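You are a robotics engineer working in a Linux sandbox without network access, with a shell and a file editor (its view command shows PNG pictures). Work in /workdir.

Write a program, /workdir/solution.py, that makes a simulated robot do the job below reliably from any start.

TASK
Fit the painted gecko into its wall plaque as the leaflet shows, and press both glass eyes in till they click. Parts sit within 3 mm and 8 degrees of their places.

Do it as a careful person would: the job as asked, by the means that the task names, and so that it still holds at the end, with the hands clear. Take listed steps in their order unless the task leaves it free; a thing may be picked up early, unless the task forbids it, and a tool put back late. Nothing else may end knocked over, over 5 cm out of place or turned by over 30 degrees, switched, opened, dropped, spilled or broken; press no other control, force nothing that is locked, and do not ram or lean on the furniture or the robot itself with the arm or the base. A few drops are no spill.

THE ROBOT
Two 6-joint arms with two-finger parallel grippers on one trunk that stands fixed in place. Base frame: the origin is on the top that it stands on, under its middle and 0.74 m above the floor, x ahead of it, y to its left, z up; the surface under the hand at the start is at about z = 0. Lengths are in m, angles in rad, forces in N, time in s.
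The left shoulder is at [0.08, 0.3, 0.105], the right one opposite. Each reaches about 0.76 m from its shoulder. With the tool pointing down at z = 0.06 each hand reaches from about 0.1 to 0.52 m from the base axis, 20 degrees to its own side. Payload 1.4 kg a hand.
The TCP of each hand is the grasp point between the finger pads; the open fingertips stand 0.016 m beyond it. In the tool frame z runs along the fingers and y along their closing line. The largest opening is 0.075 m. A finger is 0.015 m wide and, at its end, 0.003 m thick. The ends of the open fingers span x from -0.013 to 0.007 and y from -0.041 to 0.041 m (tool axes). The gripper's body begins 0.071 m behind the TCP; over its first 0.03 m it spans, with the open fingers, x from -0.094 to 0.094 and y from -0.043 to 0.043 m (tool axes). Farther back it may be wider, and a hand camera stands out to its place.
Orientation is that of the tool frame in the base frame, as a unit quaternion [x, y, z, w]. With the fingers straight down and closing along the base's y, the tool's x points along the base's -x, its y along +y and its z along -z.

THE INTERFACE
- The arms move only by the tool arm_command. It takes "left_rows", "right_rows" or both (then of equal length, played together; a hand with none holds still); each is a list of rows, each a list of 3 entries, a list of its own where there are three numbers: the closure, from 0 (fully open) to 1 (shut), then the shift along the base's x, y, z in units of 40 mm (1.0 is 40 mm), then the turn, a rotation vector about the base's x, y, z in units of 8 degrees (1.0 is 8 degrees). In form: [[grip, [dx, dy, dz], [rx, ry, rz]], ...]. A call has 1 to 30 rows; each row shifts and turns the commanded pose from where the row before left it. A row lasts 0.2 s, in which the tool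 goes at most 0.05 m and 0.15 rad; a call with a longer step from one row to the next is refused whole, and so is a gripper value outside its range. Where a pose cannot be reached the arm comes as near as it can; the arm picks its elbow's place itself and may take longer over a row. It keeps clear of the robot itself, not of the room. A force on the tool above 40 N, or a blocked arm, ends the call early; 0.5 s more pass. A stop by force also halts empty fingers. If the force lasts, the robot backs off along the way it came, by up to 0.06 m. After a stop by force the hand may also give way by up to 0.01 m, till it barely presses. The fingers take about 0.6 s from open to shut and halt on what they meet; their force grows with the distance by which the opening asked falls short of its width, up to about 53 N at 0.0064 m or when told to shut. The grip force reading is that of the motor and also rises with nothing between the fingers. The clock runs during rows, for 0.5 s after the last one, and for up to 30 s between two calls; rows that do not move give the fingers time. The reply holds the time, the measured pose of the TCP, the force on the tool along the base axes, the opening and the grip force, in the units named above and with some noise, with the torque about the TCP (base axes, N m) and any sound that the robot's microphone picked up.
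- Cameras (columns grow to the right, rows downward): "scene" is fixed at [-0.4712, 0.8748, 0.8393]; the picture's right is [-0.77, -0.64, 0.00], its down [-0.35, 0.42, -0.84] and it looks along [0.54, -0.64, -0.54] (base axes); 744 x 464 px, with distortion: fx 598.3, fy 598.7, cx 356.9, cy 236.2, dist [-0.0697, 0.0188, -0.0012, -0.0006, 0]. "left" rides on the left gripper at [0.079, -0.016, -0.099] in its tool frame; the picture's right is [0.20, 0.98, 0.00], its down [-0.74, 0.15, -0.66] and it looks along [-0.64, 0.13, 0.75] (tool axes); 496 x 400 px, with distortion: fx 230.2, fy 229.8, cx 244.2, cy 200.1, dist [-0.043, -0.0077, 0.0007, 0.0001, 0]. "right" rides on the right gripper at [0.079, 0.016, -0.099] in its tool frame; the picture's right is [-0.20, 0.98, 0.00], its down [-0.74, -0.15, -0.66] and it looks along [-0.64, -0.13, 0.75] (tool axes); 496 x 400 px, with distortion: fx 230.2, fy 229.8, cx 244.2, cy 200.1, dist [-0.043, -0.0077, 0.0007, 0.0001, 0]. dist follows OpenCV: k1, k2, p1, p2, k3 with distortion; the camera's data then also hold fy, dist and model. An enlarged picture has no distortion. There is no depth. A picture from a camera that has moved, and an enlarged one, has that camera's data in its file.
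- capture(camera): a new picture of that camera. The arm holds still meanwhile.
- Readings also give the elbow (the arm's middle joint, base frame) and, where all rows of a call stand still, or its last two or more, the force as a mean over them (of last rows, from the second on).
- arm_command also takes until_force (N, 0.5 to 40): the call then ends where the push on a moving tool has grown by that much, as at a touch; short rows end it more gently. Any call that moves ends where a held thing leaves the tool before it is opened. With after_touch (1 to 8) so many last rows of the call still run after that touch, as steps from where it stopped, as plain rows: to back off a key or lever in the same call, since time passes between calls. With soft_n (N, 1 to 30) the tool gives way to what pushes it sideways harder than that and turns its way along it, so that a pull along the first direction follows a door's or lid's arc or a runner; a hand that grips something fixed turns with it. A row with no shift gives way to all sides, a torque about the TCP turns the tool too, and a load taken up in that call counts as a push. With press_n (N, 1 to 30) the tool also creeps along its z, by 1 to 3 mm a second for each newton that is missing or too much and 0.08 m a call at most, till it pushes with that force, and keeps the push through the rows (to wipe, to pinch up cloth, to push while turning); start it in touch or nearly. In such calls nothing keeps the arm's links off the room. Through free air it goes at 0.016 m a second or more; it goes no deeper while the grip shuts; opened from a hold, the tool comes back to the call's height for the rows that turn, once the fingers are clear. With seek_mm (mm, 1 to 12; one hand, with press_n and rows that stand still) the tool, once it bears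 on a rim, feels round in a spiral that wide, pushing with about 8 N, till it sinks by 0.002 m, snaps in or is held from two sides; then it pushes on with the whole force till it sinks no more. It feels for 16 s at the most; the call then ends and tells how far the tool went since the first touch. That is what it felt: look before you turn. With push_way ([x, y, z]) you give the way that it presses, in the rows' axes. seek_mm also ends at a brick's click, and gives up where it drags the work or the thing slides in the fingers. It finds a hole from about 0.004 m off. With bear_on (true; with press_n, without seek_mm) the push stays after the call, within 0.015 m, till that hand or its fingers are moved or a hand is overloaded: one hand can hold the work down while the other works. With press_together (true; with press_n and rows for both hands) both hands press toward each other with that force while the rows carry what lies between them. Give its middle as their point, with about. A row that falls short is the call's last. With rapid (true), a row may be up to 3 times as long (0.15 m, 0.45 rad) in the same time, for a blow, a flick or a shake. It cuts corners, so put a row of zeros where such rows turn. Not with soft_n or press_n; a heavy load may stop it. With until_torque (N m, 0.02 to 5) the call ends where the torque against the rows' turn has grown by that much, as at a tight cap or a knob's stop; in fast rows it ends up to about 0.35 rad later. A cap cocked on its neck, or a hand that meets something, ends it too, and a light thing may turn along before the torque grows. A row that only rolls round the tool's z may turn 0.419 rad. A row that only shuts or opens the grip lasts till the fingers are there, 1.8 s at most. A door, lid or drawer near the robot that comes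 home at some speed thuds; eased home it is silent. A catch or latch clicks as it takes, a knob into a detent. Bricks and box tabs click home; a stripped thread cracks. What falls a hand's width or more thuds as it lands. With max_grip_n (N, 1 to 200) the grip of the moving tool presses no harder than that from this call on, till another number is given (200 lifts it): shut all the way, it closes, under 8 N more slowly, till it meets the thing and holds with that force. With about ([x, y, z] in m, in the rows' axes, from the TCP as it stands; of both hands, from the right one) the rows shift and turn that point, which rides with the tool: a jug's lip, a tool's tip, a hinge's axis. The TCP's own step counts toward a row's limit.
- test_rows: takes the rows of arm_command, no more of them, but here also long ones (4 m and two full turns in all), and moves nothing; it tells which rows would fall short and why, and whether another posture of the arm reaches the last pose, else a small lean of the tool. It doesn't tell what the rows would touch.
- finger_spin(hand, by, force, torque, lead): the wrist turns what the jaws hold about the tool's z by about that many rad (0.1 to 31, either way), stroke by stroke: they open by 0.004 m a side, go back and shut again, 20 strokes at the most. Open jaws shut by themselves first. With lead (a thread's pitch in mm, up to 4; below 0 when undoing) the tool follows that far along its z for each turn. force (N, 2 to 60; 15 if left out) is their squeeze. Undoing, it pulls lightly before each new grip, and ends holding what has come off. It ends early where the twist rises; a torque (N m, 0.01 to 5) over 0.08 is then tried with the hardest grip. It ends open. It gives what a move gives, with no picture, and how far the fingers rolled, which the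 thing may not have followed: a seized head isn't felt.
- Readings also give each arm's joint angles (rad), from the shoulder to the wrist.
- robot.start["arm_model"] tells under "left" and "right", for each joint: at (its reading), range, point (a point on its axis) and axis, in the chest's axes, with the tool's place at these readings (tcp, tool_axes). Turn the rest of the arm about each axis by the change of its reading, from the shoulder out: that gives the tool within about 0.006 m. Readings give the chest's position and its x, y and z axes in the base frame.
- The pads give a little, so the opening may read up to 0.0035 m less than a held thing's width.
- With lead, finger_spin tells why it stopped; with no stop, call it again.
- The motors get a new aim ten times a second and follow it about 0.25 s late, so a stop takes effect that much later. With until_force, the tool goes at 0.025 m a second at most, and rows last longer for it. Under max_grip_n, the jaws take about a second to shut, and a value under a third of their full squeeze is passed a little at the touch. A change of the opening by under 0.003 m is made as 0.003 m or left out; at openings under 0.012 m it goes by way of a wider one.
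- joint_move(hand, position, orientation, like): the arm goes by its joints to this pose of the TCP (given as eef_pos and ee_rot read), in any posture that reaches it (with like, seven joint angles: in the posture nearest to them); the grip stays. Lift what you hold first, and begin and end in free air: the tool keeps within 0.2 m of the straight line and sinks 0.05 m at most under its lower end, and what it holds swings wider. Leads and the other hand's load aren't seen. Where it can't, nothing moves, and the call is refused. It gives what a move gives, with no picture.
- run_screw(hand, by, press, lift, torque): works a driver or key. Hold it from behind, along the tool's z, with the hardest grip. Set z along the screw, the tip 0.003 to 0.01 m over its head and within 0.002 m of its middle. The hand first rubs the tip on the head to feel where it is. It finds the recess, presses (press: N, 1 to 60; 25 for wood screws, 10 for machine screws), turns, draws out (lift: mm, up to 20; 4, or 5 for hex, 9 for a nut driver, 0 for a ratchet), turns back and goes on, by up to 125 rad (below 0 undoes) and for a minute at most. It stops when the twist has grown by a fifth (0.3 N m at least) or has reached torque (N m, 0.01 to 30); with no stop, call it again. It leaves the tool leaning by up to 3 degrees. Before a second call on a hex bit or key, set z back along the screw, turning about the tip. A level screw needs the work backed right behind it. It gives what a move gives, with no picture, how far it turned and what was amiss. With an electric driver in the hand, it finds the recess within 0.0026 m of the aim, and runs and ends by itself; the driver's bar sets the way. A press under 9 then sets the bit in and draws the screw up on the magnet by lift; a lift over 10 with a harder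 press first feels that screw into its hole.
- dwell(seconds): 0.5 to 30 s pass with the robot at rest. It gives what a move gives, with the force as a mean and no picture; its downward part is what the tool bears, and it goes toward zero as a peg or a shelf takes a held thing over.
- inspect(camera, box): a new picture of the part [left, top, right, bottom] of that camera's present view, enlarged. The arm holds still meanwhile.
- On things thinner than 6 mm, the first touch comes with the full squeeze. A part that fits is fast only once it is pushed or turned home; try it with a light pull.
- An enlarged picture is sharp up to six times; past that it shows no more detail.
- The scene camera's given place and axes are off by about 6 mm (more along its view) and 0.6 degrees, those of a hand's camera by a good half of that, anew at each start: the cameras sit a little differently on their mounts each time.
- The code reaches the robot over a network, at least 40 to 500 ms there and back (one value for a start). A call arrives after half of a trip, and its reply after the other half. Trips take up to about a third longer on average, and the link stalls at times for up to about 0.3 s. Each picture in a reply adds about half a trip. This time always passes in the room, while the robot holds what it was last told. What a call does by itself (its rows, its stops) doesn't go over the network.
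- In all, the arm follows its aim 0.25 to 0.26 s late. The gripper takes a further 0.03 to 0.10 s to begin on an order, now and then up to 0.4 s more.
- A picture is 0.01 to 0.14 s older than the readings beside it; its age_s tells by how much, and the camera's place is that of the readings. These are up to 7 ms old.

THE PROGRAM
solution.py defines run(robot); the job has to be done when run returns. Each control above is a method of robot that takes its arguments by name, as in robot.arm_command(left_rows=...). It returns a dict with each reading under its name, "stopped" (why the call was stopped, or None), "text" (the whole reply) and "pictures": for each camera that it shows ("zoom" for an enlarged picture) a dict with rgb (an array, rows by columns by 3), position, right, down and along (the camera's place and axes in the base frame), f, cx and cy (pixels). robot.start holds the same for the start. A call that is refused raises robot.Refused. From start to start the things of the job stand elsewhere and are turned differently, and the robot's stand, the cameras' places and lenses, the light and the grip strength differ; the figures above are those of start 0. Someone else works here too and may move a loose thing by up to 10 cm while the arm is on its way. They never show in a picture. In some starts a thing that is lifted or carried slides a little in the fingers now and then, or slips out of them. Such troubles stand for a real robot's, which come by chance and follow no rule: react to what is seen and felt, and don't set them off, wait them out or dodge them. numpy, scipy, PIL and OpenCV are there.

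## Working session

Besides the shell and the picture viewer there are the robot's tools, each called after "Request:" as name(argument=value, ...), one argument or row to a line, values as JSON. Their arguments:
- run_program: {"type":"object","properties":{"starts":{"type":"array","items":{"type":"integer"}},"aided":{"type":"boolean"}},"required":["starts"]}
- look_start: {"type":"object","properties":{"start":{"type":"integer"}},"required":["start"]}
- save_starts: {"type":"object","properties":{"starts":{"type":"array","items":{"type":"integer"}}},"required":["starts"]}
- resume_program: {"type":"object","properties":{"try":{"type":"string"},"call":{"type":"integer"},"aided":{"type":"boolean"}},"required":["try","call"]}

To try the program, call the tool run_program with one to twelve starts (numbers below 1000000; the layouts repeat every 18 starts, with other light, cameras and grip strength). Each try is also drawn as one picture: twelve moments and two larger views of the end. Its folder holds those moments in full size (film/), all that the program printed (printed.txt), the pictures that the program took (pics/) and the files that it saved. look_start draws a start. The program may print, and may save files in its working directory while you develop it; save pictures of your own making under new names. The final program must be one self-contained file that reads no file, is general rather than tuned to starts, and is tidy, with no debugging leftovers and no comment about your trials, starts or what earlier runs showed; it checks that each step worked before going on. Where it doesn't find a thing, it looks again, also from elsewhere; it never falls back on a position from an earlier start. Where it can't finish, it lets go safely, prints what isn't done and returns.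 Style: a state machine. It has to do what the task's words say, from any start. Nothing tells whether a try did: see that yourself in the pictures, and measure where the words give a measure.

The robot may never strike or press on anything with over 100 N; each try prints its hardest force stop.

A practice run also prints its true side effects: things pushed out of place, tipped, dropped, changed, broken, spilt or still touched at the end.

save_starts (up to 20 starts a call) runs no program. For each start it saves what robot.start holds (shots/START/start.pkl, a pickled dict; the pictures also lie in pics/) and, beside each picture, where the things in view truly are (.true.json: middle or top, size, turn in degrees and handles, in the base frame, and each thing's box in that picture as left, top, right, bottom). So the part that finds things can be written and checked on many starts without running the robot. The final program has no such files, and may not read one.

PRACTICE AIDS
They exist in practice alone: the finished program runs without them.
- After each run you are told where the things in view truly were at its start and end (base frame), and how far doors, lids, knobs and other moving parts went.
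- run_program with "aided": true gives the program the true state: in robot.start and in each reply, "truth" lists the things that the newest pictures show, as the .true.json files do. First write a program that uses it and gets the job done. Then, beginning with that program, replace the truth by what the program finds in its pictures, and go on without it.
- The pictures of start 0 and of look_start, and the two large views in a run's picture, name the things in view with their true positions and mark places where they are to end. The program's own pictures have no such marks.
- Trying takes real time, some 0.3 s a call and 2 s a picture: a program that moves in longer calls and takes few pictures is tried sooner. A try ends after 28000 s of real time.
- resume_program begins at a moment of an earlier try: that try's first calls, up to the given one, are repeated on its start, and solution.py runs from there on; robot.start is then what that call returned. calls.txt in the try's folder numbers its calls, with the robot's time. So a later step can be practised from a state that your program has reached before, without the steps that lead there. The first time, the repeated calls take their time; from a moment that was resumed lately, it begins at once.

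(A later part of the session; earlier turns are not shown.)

```bash
cd /workdir; cat src/g_hand.py
```

```text
# --------------------------------------------------------------------------------------
# A hand: its arm's geometry, its camera and its moves
# --------------------------------------------------------------------------------------

# The joints: base yaw, shoulder, elbow, wrist pitch, wrist yaw, roll
JOINT_LOW = np.array([-2.4, -1.53, 0.04, -1.535, -1.53, -2.059])
JOINT_HIGH = np.array([2.4, 2.05, 3.05, 1.535, 1.53, 2.059])
SHOULDER = (0.02, 0.105)  # out from the base's axis, and up
UPPER_ARM, FOREARM, CRANK, WRIST = 0.264, np.hypot(0.245, 0.06), np.arctan2(0.06, 0.245), 0.074
STIFFNESS = np.array([80, 80, 80, 10, 10, 10])  # N m/rad
WRIST_TO_TCP = np.array([0.044, 0, 0.1662])
MOUNTS = {"left": twist([0.079, -0.0165, -0.0995, -0.5994, -0.4884, 1.304]),
          "right": twist([0.079, 0.0164, -0.0994, -0.5146, -0.6327, 1.6905])}
WIDEST = 0.075
PUSHES = (5, 9, 13, 17, 21, 25, 29, 33)  # N

# A finger's cross-sections from tip to root, in the tool's frame with y from its pad
FINGER = millimetres("""
    7,0,16 7,2.8,16 -6.6,2.8,14.8 -6.6,0,14.8
    7,0,-10.7 7,7.6,-10.7 -23,4,-10.7 -23,0,-10.7
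    7,0,-58 7,28,-58 -55,24,-58 -55,0,-58""").reshape(3, 4, 3)
FINGERTIP = np.array([0, 0, 0.0154])
HOUSING = np.r_[grid(np.linspace(-0.094, 0.01, 6), np.linspace(-0.043, 0.043, 5), (-0.073, -0.1)),
                grid((0.066, 0.092), (-0.03, 0, 0.03), (-0.087, -0.112)),
                at_height(0.055 * circle(12) - (0.044, 0), -0.14),
                at_height(0.06 * circle(12) - (0.044, 0), -0.2)]

# What the robot keeps apart: the left gripper as balls (middle, radius) in the tool's frame, and
# boxes (middle, half size) for its stand in the base frame and for the upper arm from the shoulder
BALLS = millimetres("-28,-25,-72,64 -37,22,-81,67 -79,-41,-98,45 66,-17,-130,42")
STAND = millimetres("0,300,0,77,84,63 0,-300,0,77,84,63 0,0,0,63,300,0 0,0,0,5,5,999")
UPPER_ARM_BOX = millimetres("0,0,130,36,5,125")[0]


def outside_box(points, box):
    beyond = abs(points - box[:3]) - box[3:]
    return norm(np.maximum(beyond, 0)) + np.minimum(beyond.max(-1), 0)


def fingers_at(points, opening):
    """A finger's points for both fingers at an opening."""
    return [(points + (0, opening / 2, 0)) * (1, side, 1) for side in (1, -1)]


def finger_points(opening):
    tip, knee, root = FINGER
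    sections = [tip + share * (knee - tip) for share in (0, 0.15, 0.3, 0.6)]
    sections += [knee + share * (root - knee) for share in (0, 0.3, 0.6, 1)]
    rows = [np.linspace(section[:2], section[:1:-1], 5) for section in sections]
    return np.vstack(fingers_at(np.reshape(rows, (-1, 3)), opening))


class Link:
    """The robot, with its latest readings."""

    def __init__(self, robot):
        self.robot, self.readings = robot, robot.start
        self.clicked = False  # whether something has been heard to snap home

    def act(self, **arguments):
        """Make a move. False if it is refused."""
        try:
            self.readings = self.robot.arm_command(**arguments)
        except self.robot.Refused as refusal:  # DEV
            note("REFUSED", refusal, loud=True)  # DEV
            return False  # DEV
        except self.robot.Refused:
            return False
        self.clicked |= bool(re.search(r"heard:.*(snap|click)", self.readings["text"]))
        return True

    def allows(self, rows):
        try:
            return "fall short" not in self.robot.test_rows(**rows)["text"]
        except self.robot.Refused:
            return False

    def picture(self, camera, box=None):
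        if box is None:
            return View(self.robot.capture(camera=camera)["pictures"][camera])
        return View(self.robot.inspect(camera=camera, box=box)["pictures"]["zoom"])

    def close_up(self, camera, lens, points, margin):
        """An enlarged picture round points in the camera's frame, or None if they are outside."""
        pixels = lens.pixels(points)
        if not (points[:, 2] > 0.02).all() or not ((pixels > 0) & (pixels < lens.size)).all(1).any():
            return None
        low, high = pixels.min(0), pixels.max(0)
        span = high - low + 2 * margin * lens.focal[0] / points[:, 2].mean()
        half = lens.size / 2 * np.clip((span / lens.size).max(), 1 / 6, 0.9)
        middle = np.clip((low + high) / 2, half, lens.size - half)
        return self.picture(camera, [int(value) for value in np.r_[middle - half, middle + half]])


class Scene:
    """The fixed camera."""

    accuracy = 0.006

    def __init__(self, link, hands):
        self.link, self.hands = link, hands
        self.lens = View(link.readings["pictures"]["scene"])
        self.pose = self.lens.pose

    def locate(self, view):
        view.pose = self.pose

    def look(self, points=None, margin=0.02):
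        """A picture with the arms masked; enlarged round points in the base frame, if given."""
        back = inv(self.pose)
        view = None if points is None else self.link.close_up("scene", self.lens, apply(back, points), margin)
        view = view or self.link.picture("scene")
        view.camera = self
        self.locate(view)
        for hand in self.hands:
            joints, tool = hand.chain(hand.joints())
            for ends in itertools.pairwise([hand.base] + joints):
                view.fill_hull(view.hidden, apply(back, np.vstack([end + 0.035 * CUBE for end in ends])))
            view.fill_hull(view.hidden, apply(back @ tool, np.r_[HOUSING, finger_points(WIDEST)]))
        return view


class Hand:
    """Poses here are true ones: the readings with the errors found in the joints taken out."""

    accuracy = 0.0012

    def __init__(self, link, name):
        self.link, self.name = link, name
        self.side = 1 if name == "left" else -1
        self.base = np.array([0.06, 0.3 * self.side, 0])
        self.parking = pose(rot_z(1.3 * self.side) @ rot_y(-0.3) @ DOWN, (0.14, 0.62 * self.side, 0.15))
        self.lens = View(link.readings["pictures"][name])
        self.mount = MOUNTS[name]
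        self.errors = np.zeros(18)  # of the six joints, then of the tool's pose and the base's
        self.aim = self.reading()
        self.adrift = False  # whether a stop or a press has left the aim in doubt
        self.opening = WIDEST
        self.held, self.hold = None, None  # a thing, and its pose in the tool's frame

    # Geometry

    def chain(self, joints):
        """The shoulder, elbow and wrist, and the tool's pose, for joint angles."""
        yaw, shoulder, elbow, pitch, wrist_yaw, roll = np.moveaxis(joints, -1, 0)
        swivel, pitch = rot_z(yaw), shoulder + elbow + pitch - np.pi
        points = [self.base + swivel @ (SHOULDER[0], 0, SHOULDER[1])]
        for length, angle in ((UPPER_ARM, shoulder), (FOREARM, shoulder + elbow - CRANK), (-WRIST, pitch)):
            points.append(points[-1] + swivel @ rot_y(angle) @ (length * UP))
        axes = swivel @ rot_y(pitch) @ rot_x(wrist_yaw) @ rot_z(roll) @ DOWN
        return points, pose(axes, points[-1] + axes @ WRIST_TO_TCP)

    def solve(self, T):
        """The joint angles for tool poses; NaN where they are out of reach."""
        x, y, z = np.moveaxis(apply(T, -WRIST_TO_TCP[None])[..., 0, :] - self.base, -1, 0)
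        yaw = np.arctan2(y, x)
        axes = rot_z(-yaw) @ T[..., :3, :3] @ DOWN
        pitch = np.arctan2(axes[..., 0, 2], axes[..., 2, 2])
        out = np.hypot(x, y) - SHOULDER[0] + WRIST * np.sin(pitch)
        up = z - SHOULDER[1] + WRIST * np.cos(pitch)
        cosine = (out ** 2 + up ** 2 - UPPER_ARM ** 2 - FOREARM ** 2) / (2 * UPPER_ARM * FOREARM)
        bend = np.arccos(np.where(abs(cosine) <= 1, cosine, np.nan))
        shoulder = np.arctan2(out, up) - np.arctan2(FOREARM * np.sin(bend), UPPER_ARM + FOREARM * cosine)
        return np.stack([yaw, shoulder, bend + CRANK, pitch + np.pi - shoulder - bend - CRANK,
                         -np.arcsin(np.clip(axes[..., 1, 2], -1, 1)),
                         np.arctan2(axes[..., 1, 0], axes[..., 1, 1])], -1)

    def footing(self, errors):
        return pose(position=self.base) @ twist(errors[12:]) @ pose(position=-self.base)

    def true_pose(self, joints, errors=None):
        errors = self.errors if errors is None else errors
        return self.footing(errors) @ self.chain(joints + errors[:6])[1] @ twist(errors[6:12])

    def joints_for(self, T):
        return self.solve(inv(self.footing(self.errors)) @ T @ inv(twist(self.errors[6:12]))) - self.errors[:6]

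    def leeway(self, T):
        """How far the joints stay from their limits and from a stretched arm at poses."""
        joints = self.joints_for(T)
        room = np.minimum(joints - JOINT_LOW, JOINT_HIGH - joints).min(-1)
        return np.nan_to_num(np.minimum(room, (joints[..., 2] - CRANK - 0.2) / 2), nan=-1)

    def clearance(self, tools, opening):
        """Roughly how far the gripper and its load stay from the robot's stand and upper arm."""
        load = self.load()[::5]
        middles = np.vstack([BALLS[:, :3] * (1, self.side, 1), *fingers_at(millimetres("-4,5,-22"), opening), load])
        radii = np.r_[BALLS[:, 3], 0.034, 0.034, np.zeros(len(load))]
        joints = self.joints_for(tools)
        upper_arm = pose(rot_z(joints[..., 0]) @ rot_y(joints[..., 1]), self.chain(joints)[0][0])
        gaps = [outside_box(apply(tools, middles), box) for box in STAND]
        gaps.append(outside_box(apply(inv(upper_arm) @ tools, middles), UPPER_ARM_BOX))
        return (np.min(gaps, 0) - radii).min(-1)

    # Readings

    def read(self, name):
        return self.link.readings[f"{self.name}_{name}"]

    def reading(self):
        """The tool's pose as the motors tell it."""
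        q, side = self.read("joint angles"), self.side
        joints = np.array([-side * q[0], q[1], q[3], q[4], side * (q[5] - np.pi / 2), side * q[6]])
        return pose(self.chain(joints)[1][:3, :3], self.read("eef_pos"))

    def joints(self):
        return self.solve(self.reading())

    def tool(self):
        return self.true_pose(self.joints())

    def width(self):
        return self.read("width")

    def empty(self):
        return self.width() < 0.004

    def load(self):
        return apply(self.hold, self.held.corners) if self.held else np.zeros((0, 3))

    # The camera

    def locate(self, view):
        view.pose = self.true_pose(view.joints) @ self.mount

    def look(self, points=None, margin=0.02):
        """A picture with the gripper masked; enlarged round points in the base frame, if given."""
        back = inv(self.tool() @ self.mount)
        view = None if points is None else self.link.close_up(self.name, self.lens, apply(back, points), margin)
        view = view or self.link.picture(self.name)
        view.camera, view.joints = self, self.joints()
        self.locate(view)
        tool = inv(self.mount)
        for finger in fingers_at(FINGER, self.width()):
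            for piece in (finger[:2], finger[1:]):
                view.fill_hull(view.hidden, apply(tool, piece.reshape(-1, 3)))
        view.fill_hull(view.hidden, apply(tool, grid((-0.09, 0.012), (-0.062, 0.062), (-0.06, -0.11))))
        size = 2 * int(0.006 * view.focal[0] + 0.5) + 1
        view.hidden = cv2.dilate(view.hidden, np.ones((size, size), np.uint8))
        return view

    def find_mount(self):
        """Measure where the camera sits from the outlines of the open fingers."""
        outline = millimetres("-19,0,-6 -6.6,0,14.8 7,0,16 7,2.8,16 6.8,7.6,-10.7 6.7,12,-21")
        inward = np.array([(0, 1, 0), (0, 1, 0), (0, 0, -1), (0, -1, 0), (0, -1, 0)])
        shares = np.linspace(0.1, 0.9, 10)[:, None, None]
        points = np.vstack(fingers_at((outline[:-1] + shares * np.diff(outline, axis=0)).reshape(-1, 3), WIDEST))
        tangents, normals = (np.vstack(fingers_at(np.tile(vectors, (10, 1)), 0))
                             for vectors in (unit(np.diff(outline, axis=0)), inward))
        guess = inv(MOUNTS[self.name])
        view = self.link.close_up(self.name, self.lens, apply(guess, points), 0.012)
        dark = -np.clip(blur(view.rgb.max(2), 0.6), 50, 170)
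        edges = Edges(points, tangents, normals, dark, 20, 1.0)
        poses = np.vstack([slid_poses(raised(guess, depth), 0.014, 0.001, axes=np.eye(3))
                           for depth in np.arange(-0.021, 0.022, 0.003)])
        probes = np.r_[points + 0.001 * normals, points - 0.003 * normals]
        start = poses[score_poses(view, blur(dark, 3), poses, probes, np.repeat([1, -1], len(points))).argmax()]
        fit = fit_edges(view, lambda M: [edges], start, (0.004, 0.003, 0.002, 0.001, 0.001), guess,
                        (0.005, 0.005, 0.008) + (0.002,) * 3)
        if fit.share > 0.7:
            self.mount = inv(fit.M)
        return fit.share > 0.7

    # Moves

    def rows(self, aims):
        """The rows that lead through poses as the motors read them."""
        closure = float(np.clip(1 - self.opening / WIDEST, 0, 1))
        return {f"{self.name}_rows": [[closure, ((aim - last)[:3, 3] / 0.04).tolist(),
                                       (rotvec(aim @ inv(last)) / (8 * DEG)).tolist()]
                                      for last, aim in itertools.pairwise([self.aim, *aims])]}

    def send(self, aims, **options):
        """Command poses, one a row. False if the arm was held up."""
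        for first in range(0, len(aims), 30):
            if not self.link.act(**self.rows(aims[first:first + 30]), **options):
                return False
            reply, self.aim = self.link.readings, aims[first:first + 30][-1]
            held_up = reply["stopped"] or "out of reach" in reply["text"]
            if held_up or "press_n" in options:
                self.aim, self.adrift = self.reading(), True
            if held_up:
                note("held up", self.name, reply["stopped"], reply["text"][:150].replace("\n", " | "))  # DEV
                return False
        return True

    def line(self, aim, step):
        """The rows of a straight move from the present aim."""
        distance, angle = apart(self.aim, aim)
        shares = np.linspace(0, 1, int(max(distance / step, angle / min(8 * step, 0.12))) + 2)[1:]
        turn, shift = rotvec(aim @ inv(self.aim)), (aim - self.aim)[:3, 3]
        return [pose(rot(share * turn) @ self.aim[:3, :3], self.aim[:3, 3] + share * shift) for share in shares]

    def aim_for(self, T):
        return self.chain(self.joints_for(T))[1]

    def move(self, T, step=0.012, **options):
        """Go straight to a pose."""
        aim = self.aim_for(T)
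        return np.isfinite(aim).all() and self.send(self.line(aim, step) + [aim], **options)

    def nudge(self, shift, turn=(0, 0, 0), step=0.012, **options):
        """Shift and turn the aim from where it is."""
        aim = pose(rot(turn) @ self.aim[:3, :3], self.aim[:3, 3] + shift)
        return self.send(self.line(aim, step) + [aim], **options)

    def settle(self, T, tolerance=0.001, tries=5):
        """Work off the joints' lag at a pose; give the distance that is left."""
        for attempt in range(tries + 1):
            tool = self.tool()
            error = T[:3, 3] - tool[:3, 3]
            lag = norm((self.aim - self.reading())[:3, 3])
            if norm(error) < tolerance or attempt == tries or lag > 0.009:
                return norm(error)
            self.nudge(0.8 * error, 0.5 * rotvec(T @ inv(tool)))

    def tap(self, shift, turn, aside=0):
        """Lift and come down on a corrected aim. A slight rocking frees joints that stick."""
        aim = pose(rot(turn) @ self.aim[:3, :3], self.aim[:3, 3] + shift)
        outward = unit((aim[:3, 3] - self.base) * (1, 1, 0))
        rocking = rot(2 * DEG * outward + DEG * np.cross(UP, outward))
        lifted = pose(rocking @ aim[:3, :3], aim[:3, 3] + 0.011 * UP + aside)
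        return self.send(self.line(lifted, 0.04) + [lifted, raised(aim, 0.007), raised(aim, 0.004), aim])

    def wiggle(self, radius):
        """Take the aim once round a level circle and back to where it is."""
        return self.send([shifted(self.aim, spot) for spot in at_height(radius * circle(6), 0)] + [self.aim] * 2)

    def bent(self, aim, force):
        """The aim at which the soft joints, staying where another has them, exert a force."""
        joints = self.solve(aim)
        tips = apply(self.chain(joints + 1e-5 * np.eye(6))[1], FINGERTIP[None])[:, 0]
        return self.chain(joints + (tips - apply(aim, FINGERTIP)) / 1e-5 @ force / STIFFNESS)[1]

    def push_home(self, way):
        """Push ever harder along a way till something snaps. Stop if the fingertips slide or sink."""
        touch, demand, force, start = self.aim, np.zeros(3), np.zeros(3), None
        for level in PUSHES:
            demand += level * way - force
            aim = self.bent(touch, demand)
            if not self.send(self.line(aim, 0.004) + [aim] * 3):
                break
            force = (level * way - np.array(self.read("mean force"))) / 2
            tip = apply(self.tool(), FINGERTIP)
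            start = tip if start is None else start
            note("pushed", level, demand, "F", self.read("mean force"), "tip", (tip - start) * 1e3, "turn", rotvec(self.reading() @ inv(touch)) / DEG, self.link.clicked)  # DEV
            if self.link.clicked or norm(tip - start) > 0.002 + 0.00015 * level:
                break
        self.send(self.line(touch, 0.008))

    def press(self, force, rows=6, **options):
        """Creep straight down till the tool pushes with a force."""
        self.send([self.aim] * rows, press_n=force, push_way=[0, 0, -1], **options)

    def rise(self, height=0.045):
        """Go straight up, or as far as the arm can."""
        for share in (1, 0.7, 0.4):
            if self.leeway(raised(self.tool(), share * height)) > 0.01:
                self.nudge(share * height * UP)
                break
        if self.adrift:
            self.aim, self.adrift = self.reading(), False

    def may_sweep(self, corners):
        """Whether the robot finds its own body clear of a way through a list of joint angles."""
        legs = [np.linspace(start, end, 30 // len(corners) + 1)[1:]
                for start, end in itertools.pairwise([self.solve(self.aim)] + list(corners))]
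        return np.isfinite(legs).all() and self.link.allows(self.rows(self.chain(np.vstack(legs))[1]))

    def sweep(self, corners):
        """Move the joints evenly through a list of joint angles, resting at each."""
        aims = []
        for start, end in itertools.pairwise([self.solve(self.aim)] + list(corners)):
            path = self.chain(np.linspace(start, end, 400))[1]
            moved = norm(np.diff(path[:, :3, 3], axis=0)) / 0.035
            turned = norm(rotvec(path[1:] @ inv(path[:-1]))) / 0.135
            rows = np.cumsum(np.maximum(moved, turned))
            marks = np.linspace(0, rows[-1], int(rows[-1]) + 2)[1:-1]
            aims += list(path[np.searchsorted(rows, marks)]) + [path[-1]] * 2
        return self.send(aims)

    def open_to(self, opening, **options):
        self.opening = min(opening, WIDEST)
        self.send([self.aim] * 2, **options)


class Calibration:
    """Finds the arms' errors from how the hands see the unmoved plaque and parts that lie flat."""

    spread = np.tile(np.repeat([0.04, 0.003, 0.008, 0.003, 0.015], [6, 3, 3, 3, 3]), 2)
    plaque_weights = 1 / np.repeat([0.0005, 0.003], 3)
    part_weights = np.array([0, 0, 1 / 0.0008, 1 / 0.012, 1 / 0.012, 0])

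    def __init__(self, hands, plaque):
        self.hands, self.plaque = hands, plaque
        self.sightings = {hand: [] for hand in hands}

    def add(self, view, M, flat=None):
        """Take in a sighting of the plaque, or of a part that must have a flat pose."""
        self.sightings[view.camera].append((view.joints, M, pose() if flat is None else flat, flat is None))
        start = np.r_[self.plaque[:2, 3], yaw_of(self.plaque), self.hands[0].errors, self.hands[1].errors]
        x = least_squares(self.misfit, start, x_scale=0.01, loss="soft_l1", f_scale=2, max_nfev=20).x
        note("calibrate before", self.misfit(start)[36:].std(), "after", self.misfit(x)[36:].std())  # DEV
        self.plaque = flat_pose(x[0], x[1], HALF, x[2])
        self.hands[0].errors, self.hands[1].errors = x[3:].reshape(2, -1)
        view.camera.locate(view)

    def misfit(self, x):
        misfits = [x[3:] / self.spread]
        for hand, errors in zip(self.hands, x[3:].reshape(2, -1)):
            if self.sightings[hand]:
                joints, M, known, is_plaque = map(np.array, zip(*self.sightings[hand]))
                known[is_plaque] = flat_pose(x[0], x[1], HALF, x[2])
                off = untwist(inv(known) @ hand.true_pose(joints, errors) @ hand.mount @ M)
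                misfits.append((off * np.where(is_plaque[:, None], self.plaque_weights, self.part_weights)).ravel())
        return np.concatenate(misfits)
```

```bash
cd /workdir; cp -r src bak/05; cat src/k_job.py
```

```text
# --------------------------------------------------------------------------------------
# The job
# --------------------------------------------------------------------------------------

ENTRY = 0.006  # how far a part goes into the recess, and a peg into its hole
PATIENCE = 14  # attempts at one thing
PROBES = 0.0017 * grid(range(-3, 4), range(-1, 2))  # spots round a socket: along the view, and across


class State(Enum):
    PREPARE = auto()
    CALIBRATE = auto()
    SURVEY = auto()
    CHOOSE = auto()
    SEARCH = auto()
    APPROACH = auto()
    GRASP = auto()
    CARRY = auto()
    ALIGN = auto()
    INSERT = auto()
    PEG = auto()
    REGAIN = auto()
    RETREAT = auto()
    SET_DOWN = auto()
    RELEASE = auto()
    CHECK = auto()
    PRESS = auto()
    VERIFY = auto()
    GIVE_UP = auto()
    DONE = auto()


class Job:
    """Each state is a method that does one step, checks it and gives the next state."""

    def __init__(self, robot):
        self.world = World(Link(robot))
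        self.state = State.PREPARE
        self.thing, self.hand, self.move = None, None, None
        self.clearing = False  # whether the thing is only being taken out of another's way
        self.place = None  # where the thing is to go, in the plaque's frame
        self.target = None  # that place as the last picture showed it
        self.attempts = Counter()

    def run(self):
        while self.state is not State.DONE:
            checkpoint(self)  # DEV
            try:
                self.state = getattr(self, self.state.name.lower())()
            except Exception as error:
                note(traceback.format_exc()[-700:], loud=True)  # DEV
                print(f"{self.state.name} failed: {error!r}")
                self.state = self.fallback()

    def fallback(self):
        """The state to go on from when one has broken down."""
        if self.state is State.GIVE_UP:
            return State.DONE
        self.attempts[self.state] += 1
        if self.attempts[self.state] > 3:
            return State.GIVE_UP
        if self.hand is None:
            return self.state
        return State.REGAIN if self.hand.held else State.RETREAT

    def weary(self):
        """Count an attempt at the thing, and tell whether it is one too many."""
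        self.attempts[self.thing] += 1
        return self.attempts[self.thing] > PATIENCE

    def planner(self):
        world, thing = self.world, self.thing
        if self.clearing:
            seats = np.zeros((0, 4, 4))
        elif thing in world.eyes:
            seats = world.head.pose @ pose(position=world.free_sockets())[:, None] @ yaws(36)
        else:
            seats = world.plaque.pose @ thing.place
        return Planner(world, thing, seats.reshape(-1, 4, 4))

    # Getting to know the table

    def prepare(self):
        """Measure the cameras' mounts, move the arms out of the view and find the plaque."""
        world = self.world
        world.overviews.append(world.scene.look())
        for hand in world.hands:
            for _ in range(6):
                if hand.find_mount():
                    break
                hand.nudge((-0.03, 0, 0))
            else:
                return State.GIVE_UP
            hand.sweep([hand.joints_for(hand.parking)])
        world.overviews.append(world.scene.look())
        world.find_furniture()
        return State.CALIBRATE if world.search_plaque() else State.GIVE_UP

    def calibrate(self):
        """Look at the plaque from many sides to learn where the hands truly are."""
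        world = self.world
        first = world.plaque.pose
        world.calibration = Calibration(world.hands, first)
        for hand in world.hands[::-1]:
            tools = spread_out(hand, Terrain(world).viewpoints(hand, first[:3, 3], 0.25, 0.035), 6)
            for tool in sorted(tools, key=lambda tool: hand.side * hand.joints_for(tool)[5]):
                if world.travel(hand, tool):
                    view = hand.look()
                    world.overviews.append(view)
                    fit = world.find_plaque(view)
                    show(view, world.plaque, fit)  # DEV
                    if fit:
                        world.calibration.add(view, fit.M)
                        world.place_plaque(world.calibration.plaque)
        world.scene.pose = world.plaque.pose @ inv(first) @ world.scene.pose
        world.find_furniture()
        return State.SURVEY

    def survey(self):
        """Find the parts and the eyes, each hand on its own side."""
        world = self.world
        for hand in world.hands:
            for x, y in LOOKING_PLACES[:2]:
                for _ in world.visit(np.array([x, y * hand.side, 0]), 1, 0.27, [hand]):
                    world.overviews.append(world.scan(hand))
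        world.find_furniture()
        for thing in world.things():
            if thing.pose is None:
                world.search(thing)
        report(world)  # DEV
        return State.CHOOSE

    def choose(self):
        """Take the next thing in the leaflet's order, or first one that lies in its way."""
        world = self.world
        parts = [part for part in world.parts if part.seat is None]
        eyes = sorted((eye for eye in world.eyes if not eye.home),
                      key=lambda eye: (eye.seat is None, eye.pose is None or eye.standing()))
        if not parts + eyes:
            return State.VERIFY
        obstacles = [thing for thing in (parts + eyes)[1:] if parts and world.in_the_way(thing)]
        self.thing, self.clearing = (obstacles + parts + eyes)[0], bool(obstacles)
        if self.weary():
            return State.GIVE_UP
        if self.thing.pose is None:
            return State.SEARCH
        return State.APPROACH if self.thing.seat is None else State.PRESS

    def search(self):
        """Look for the thing; if it is an eye that was in the head, make sure of the head first."""
        world = self.world
        if self.thing in world.eyes and self.thing.seat is not None:
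            if not world.check(world.head, self.hand):
                self.thing = world.head
            elif world.head.seat is None:
                return State.CHOOSE
        return State.CHOOSE if world.search(self.thing) else State.GIVE_UP

    # Taking a thing

    def approach(self):
        """Plan, go near and look; plan anew until the hand is where the plan wants it."""
        world, thing, looks, self.hand = self.world, self.thing, 0, None
        edgewise = thing in world.parts and thing.on_edge()  # then it shows nothing to measure from above
        if edgewise and not any(world.measure(hand, thing) for hand in world.visit(thing.pose[:3, 3], 5)):
            return State.SEARCH
        for _ in range(20):
            move = self.move = self.planner().plan()
            note("plan", self.thing.name, move and describe(move))  # DEV
            if move is None or looks > 4:
                break
            hand, opening = move.hand, move.grip.width + 2 * move.gap
            hover = shifted(move.pick, HOVER * UP + 0.025 * move.pick[:3, 0] * (1, 1, 0))
            if hand.leeway(hover) < 0.03 or hand.clearance(hover, opening) < 0.015:
                hover = raised(move.pick, HOVER)
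            if self.hand is hand and np.less(apart(hand.tool(), hover), (0.02, 0.1 + 0.05 * looks)).all():
                return State.GRASP
            hand.opening = min(opening + 0.01, WIDEST)
            if world.travel(hand, hover, [move.pick]):
                self.hand, looks = hand, looks + 1
                if not world.measure(hand, thing) and not edgewise:
                    break
        return State.SEARCH

    def grasp(self):
        """Look once more from close by, come down and shut the fingers."""
        world, thing, hand, move = self.world, self.thing, self.hand, self.move
        hand.opening = min(move.grip.width + 2 * move.gap, WIDEST)
        before = thing.pose
        arrived = hand.move(raised(move.pick, 0.02))
        if not world.measure(hand, thing):
            note("second look failed")  # DEV
        pick = thing.pose @ inv(before) @ move.pick
        note("correction", untwist(inv(move.pick) @ pick) * MM)  # DEV
        if apart(pick, move.pick)[0] > 0.008 or apart(pick, move.pick)[1] > 0.2:
            hand.rise()
            return State.CHOOSE
        lying = thing in world.eyes and not thing.standing()
        arrived = arrived and self.descend(pick, 0.01 * lying)
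        if arrived and lying:  # it is so low that the fingertips feel for the ground under it
            hand.press(3, rows=8)
            note("ground", (hand.tool() - pick)[:3, 3] * 1e3, hand.read("force"))  # DEV
            pick = raised(pick, 0.3 * (hand.tool()[2, 3] - pick[2, 3] + 0.001))
        note("at pick", (hand.tool() - pick)[:3, 3] * 1e3, untwist(inv(pick) @ hand.tool()) * MM)  # DEV
        if arrived and self.shut(pick):
            hand.held, hand.link.clicked = thing, False
            hand.rise()
            world.measure_held(hand, 0.02)
            return State.CARRY
        world.setbacks.append((hand, pick, 2))
        hand.rise()
        return State.CHOOSE

    def descend(self, pick, height):
        self.hand.settle(raised(pick, 0.02), 0.0012)
        return (self.hand.nudge((height - 0.02) * UP, step=0.006)
                and self.hand.settle(raised(pick, height), 0.0012, 3) < 0.005)

    def shut(self, pick):
        """Shut the fingers, and again a little higher if they catch something wider, such as a holder."""
        hand, grip = self.hand, self.move.grip
        for _ in range(2):
            miss = untwist(inv(hand.tool()) @ pick) * (1, 0, 1, 0, 1, 0)  # the pads take out the rest
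            hand.hold = twist(miss) @ inv(grip.tool)
            hand.open_to(0)
            note("width", hand.width(), grip.width)  # DEV
            excess = hand.width() - grip.width
            if -0.45 * grip.width < excess < 0.003:
                return True
            hand.open_to(grip.width + max(excess, 0) + 2 * self.move.gap)
            if excess < 0 or self.thing in self.world.parts:
                break
            pick = raised(pick, 0.0025)
            hand.settle(pick)
        return False

    def carry(self):
        """Bring the thing over its place or, if this grip cannot fit it, over a free spot."""
        hand = self.hand
        for _ in range(8):
            if hand.empty():
                return State.REGAIN
            grip = Grip(inv(hand.hold), self.move.grip.width, 0, self.move.grip.fitting_cost)
            move = self.move = self.planner().onward(hand, grip)
            note("onward", describe(move))  # DEV
            if not np.isfinite(move.cost):
                break
            tool = move.goal @ grip.tool
            if self.world.travel(hand, raised(tool, 0.04), [tool]):
                self.place, self.target = inv(self.world.plaque.pose) @ move.goal, None
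                return State.ALIGN if move.final else State.SET_DOWN
        self.move.goal, self.move.final = hand.tool() @ hand.hold, False
        return State.SET_DOWN

    # Fitting it

    def offset(self):
        """The held thing's pose in the frame of its place, from one picture. None if either has strayed."""
        world, hand = self.world, self.hand
        if hand.empty():
            return None
        view = world.measure_held(hand, 0.03, self.move.goal)
        if self.target is None or unit(view.pose[:3, 3] - self.target[:3, 3])[2] > 0.25:  # not too flat a view
            plaque = world.measure_plaque(hand, view)
            if plaque is None:
                return None
            self.target = plaque @ self.place
        offset = inv(self.target) @ self.thing.pose
        note("offset", untwist(offset) * MM, "F", hand.read("force"), "lag", (hand.aim - hand.reading())[:3, 3] * 1e3)  # DEV
        slipped = apart(inv(hand.hold), self.move.grip.tool)[1] > 8 * DEG
        return None if slipped or apart(self.target, self.move.goal)[0] > 0.012 else offset

    def correction(self, point):
        """The tool's shift and turn that set the held thing straight at a point over its place."""
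        tool, goal = self.hand.tool(), self.target @ pose(position=point) @ inv(self.hand.hold)
        return goal[:3, 3] - tool[:3, 3], rotvec(goal @ inv(tool))

    def aside(self):
        """The way, in the plaque's frame, that leads off a part's fitted neighbours."""
        part, way = self.thing, np.zeros(3)
        for other in self.world.plaque.seated() if part in self.world.parts else ():
            gaps, _ = KDTree(apply(other.seat, at_height(other.rim, 0))[:, :2]).query(part.rim + part.place[:2, 3])
            way[:2] -= part.outward[gaps < 0.003].sum(0)
        return unit(way)

    def align(self):
        """Come down a little beside the neighbours, to just above the rim."""
        for height in (0.019, 0.0095):
            if self.offset() is None or not self.hand.tap(*self.correction(0.003 * self.aside() + height * UP)):
                return State.REGAIN
        return State.PEG if self.thing in self.world.eyes else State.INSERT

    def insert(self):
        """Tap and correct till a part has gone in all round, then lower it."""
        hand = self.hand
        for tap in range(14):
            offset = self.offset()
            if offset is None or offset[2, 3] > 0.013:
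                return State.REGAIN
            height = offset[2, 3]
            if apply(offset, self.thing.sole)[:, 2].max() < ENTRY - 0.0013:
                hand.nudge(-(height + 0.001) * UP, step=0.003)
                break
            shift, turn = self.correction(height * UP)
            sink = height - 0.002 if tap == 0 else 0.001 * (abs(height - ENTRY) > 0.0007)
            gain = 1.0 if tap < 2 else 0.6
            if not hand.tap(gain * shift - sink * UP, gain * turn, 0.0015 * self.target[:3, :3] @ self.aside()):
                return State.REGAIN
        note("TAPS", self.thing.name, hand.name, tap, loud=tap > 5)  # DEV
        return State.RELEASE

    def hover(self, point):
        """Tap in free air till the held thing rests at a point over its place."""
        for _ in range(4):
            offset = self.offset()
            if offset is None or norm((offset[:3, 3] - point) * (1, 1, 0.4)) < 0.0006:
                return offset is not None
            shift, turn = self.correction(point)
            if not self.hand.tap(0.8 * shift, 0.6 * turn):
                return False
        return True

    def position(self):
        """The held thing's shift from its place, by the readings."""
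        return (self.hand.tool() @ self.hand.hold - self.target)[:3, 3]

    def height(self):
        return (self.hand.tool() @ self.hand.hold)[2, 3]

    def probes(self):
        """Spots round a socket, the likeliest first: the flatter the view, the more doubt there is along it."""
        x, y, _ = unit((self.target - self.hand.tool() @ self.hand.mount)[:3, 3])
        order = np.argsort(norm(PROBES / (1 + 2 * np.hypot(x, y), 1)), kind="stable")
        return at_height(PROBES[order[:9]], 0) @ rot_z(np.arctan2(y, x)).T

    def peg(self):
        """Feel for the head's top beside a socket, then try spots till the eye's peg sinks in deeper."""
        hand = self.hand
        home = hand.aim[:3, 3] - self.position()
        beside = self.planner().touchdown(hand, self.target)
        for height in (ENTRY + 0.004, ENTRY - 0.004):
            hand.nudge(home + beside + height * UP - hand.aim[:3, 3], step=0.002)
        rim = self.height()
        note("RIM", self.position() * 1e3, hand.read("force"))  # DEV
        for spot in self.probes():
            spot = spot + (rim + 0.003 - self.target[2, 3]) * UP
            hand.tap(home + spot - hand.aim[:3, 3], np.zeros(3))
            if not self.hover(spot @ self.target[:3, :3]):
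                return State.REGAIN
            home = hand.aim[:3, 3] - self.position()
            at = self.position()  # DEV
            hand.nudge((rim - 0.0045 - self.height()) * UP, step=0.002)
            for radius in (0.0015, 0.003):
                note("  landed", self.position() * 1e3, (self.height() - rim) * 1e3, hand.read("force"))  # DEV
                if self.height() > rim - 0.0025:
                    hand.wiggle(radius)
            note("PEG", hand.name, spot[:2] * 1e3, "at", at * 1e3, "to", self.position() * 1e3, (self.height() - rim) * 1e3)  # DEV
            if self.height() < rim - 0.0017:
                return State.RELEASE
        self.move.grip.fitting_cost += 3
        return State.REGAIN

    def regain(self):
        """Back off after the thing has slipped or fallen, or the plaque has moved."""
        world, hand = self.world, self.hand
        note("REGAIN", self.thing.name, hand.width(), loud=True)  # DEV
        hand.rise(0.03)
        if hand.empty():
            self.thing.pose, hand.held = hand.tool() @ hand.hold, None
            hand.open_to(WIDEST)
            return State.SEARCH
        if self.weary():
            return State.GIVE_UP
        self.move.grip.fitting_cost += 1
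        if world.measure_plaque(hand, world.measure_held(hand, 0.05)) is None and not world.search_plaque():
            return State.GIVE_UP
        return State.CARRY

    def retreat(self):
        self.hand.open_to(WIDEST)
        self.hand.rise()
        return State.CHOOSE

    def lower(self, hand):
        """Bring what a hand holds straight down onto what is under it."""
        terrain = Terrain(self.world, without=hand.held)
        points = np.r_[hand.load(), finger_points(hand.width()), HOUSING]
        landing = raised(hand.tool(), -terrain.headroom(terrain.exact, hand.tool(), points) - 0.0015)
        if hand.nudge(landing[:3, 3] - hand.tool()[:3, 3], step=0.006):
            hand.settle(landing, 0.002, 2)

    def set_down(self):
        if self.hand.empty():
            return State.REGAIN
        self.world.measure_held(self.hand, 0.02)
        self.hand.nudge(np.zeros(3), rotvec(self.move.goal @ inv(self.thing.pose)))
        self.lower(self.hand)
        return State.RELEASE

    def let_go(self, hand):
        hand.held.pose, hand.held = hand.tool() @ hand.hold, None
        hand.open_to(hand.width() + 0.009)
        hand.nudge(-0.016 * hand.tool()[:3, 2], step=0.006)
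        hand.rise(0.035)
        hand.open_to(WIDEST)

    def release(self):
        world, thing = self.world, self.thing
        self.let_go(self.hand)
        if thing in world.eyes:
            thing.sightings, thing.propped = [], False
            if self.move.final:
                thing.sit_in((inv(world.head.seat) @ self.place)[:3, 3])
                thing.home = self.hand.link.clicked
        return State.CHECK

    def check(self):
        """See where the thing has come to rest."""
        world = self.world
        found = world.check(self.thing, self.hand) if self.move.final else world.measure(self.hand, self.thing)
        if self.thing.seat is not None:
            world.setbacks = []
        return State.CHOOSE if found or self.hand.link.clicked else State.SEARCH

    def press(self):
        """Push a seated eye home with the shut fingertips."""
        world, eye = self.world, self.thing
        hand, tool = self.planner().pressing()
        hand.opening = 0
        if not world.travel(hand, raised(tool, 0.02), [tool]):
            return State.CHOOSE
        tool = inv(world.plaque.pose) @ tool
        for height in (0.008, 0.003):
            plaque = world.measure_plaque(hand, world.look(hand, apply(eye.pose, eye.corners), 0.045))
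            if plaque is None or apart(plaque @ tool, hand.tool())[0] > 0.03:
                hand.rise()
                return State.CHOOSE if world.search_plaque() else State.GIVE_UP
            note("press offset", (hand.tool() - plaque @ tool)[:3, 3] * 1e3)  # DEV
            hand.nudge((raised(plaque @ tool, height) - hand.tool())[:3, 3], step=0.004)
        hand.nudge(-0.004 * UP, step=0.002)
        hand.link.clicked = False
        hand.push_home(0.1 * unit((world.head.pose - eye.pose)[:3, 3] * (1, 1, 0)) - UP)
        hand.rise()
        hand.open_to(WIDEST)
        if not hand.link.clicked and not world.check(eye, hand):
            return State.SEARCH
        eye.presses += 1
        eye.home = hand.link.clicked or eye.presses > 2 and eye.seat[2, 3] < HALF + 0.0005
        return State.CHOOSE

    # Ending

    def verify(self):
        """Measure every part once more, then take the hands away."""
        world = self.world
        hand = next(world.visit(world.plaque.pose[:3, 3], 1, 0.22), self.hand)
        for part in world.parts:
            hand = world.check(part, hand)
            if hand is None:
                self.thing = part
                return State.SEARCH
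        if any(part.seat is None for part in world.parts):
            return State.CHOOSE
        for hand in world.hands:
            world.park(hand)
        print("The gecko is in its plaque and both eyes are pressed home.")
        return State.DONE

    def give_up(self):
        world = self.world
        for hand in world.hands:
            if hand.held:
                self.lower(hand)
                self.let_go(hand)
            world.park(hand)
        undone = [part.name for part in world.parts if part.seat is None]
        undone += [eye.name for eye in world.eyes if not eye.home]
        print("Stopped. Not fitted:", ", ".join(undone))
        return State.DONE


def run(robot):
    return dev_run(robot)  # DEV
    Job(robot).run()
```

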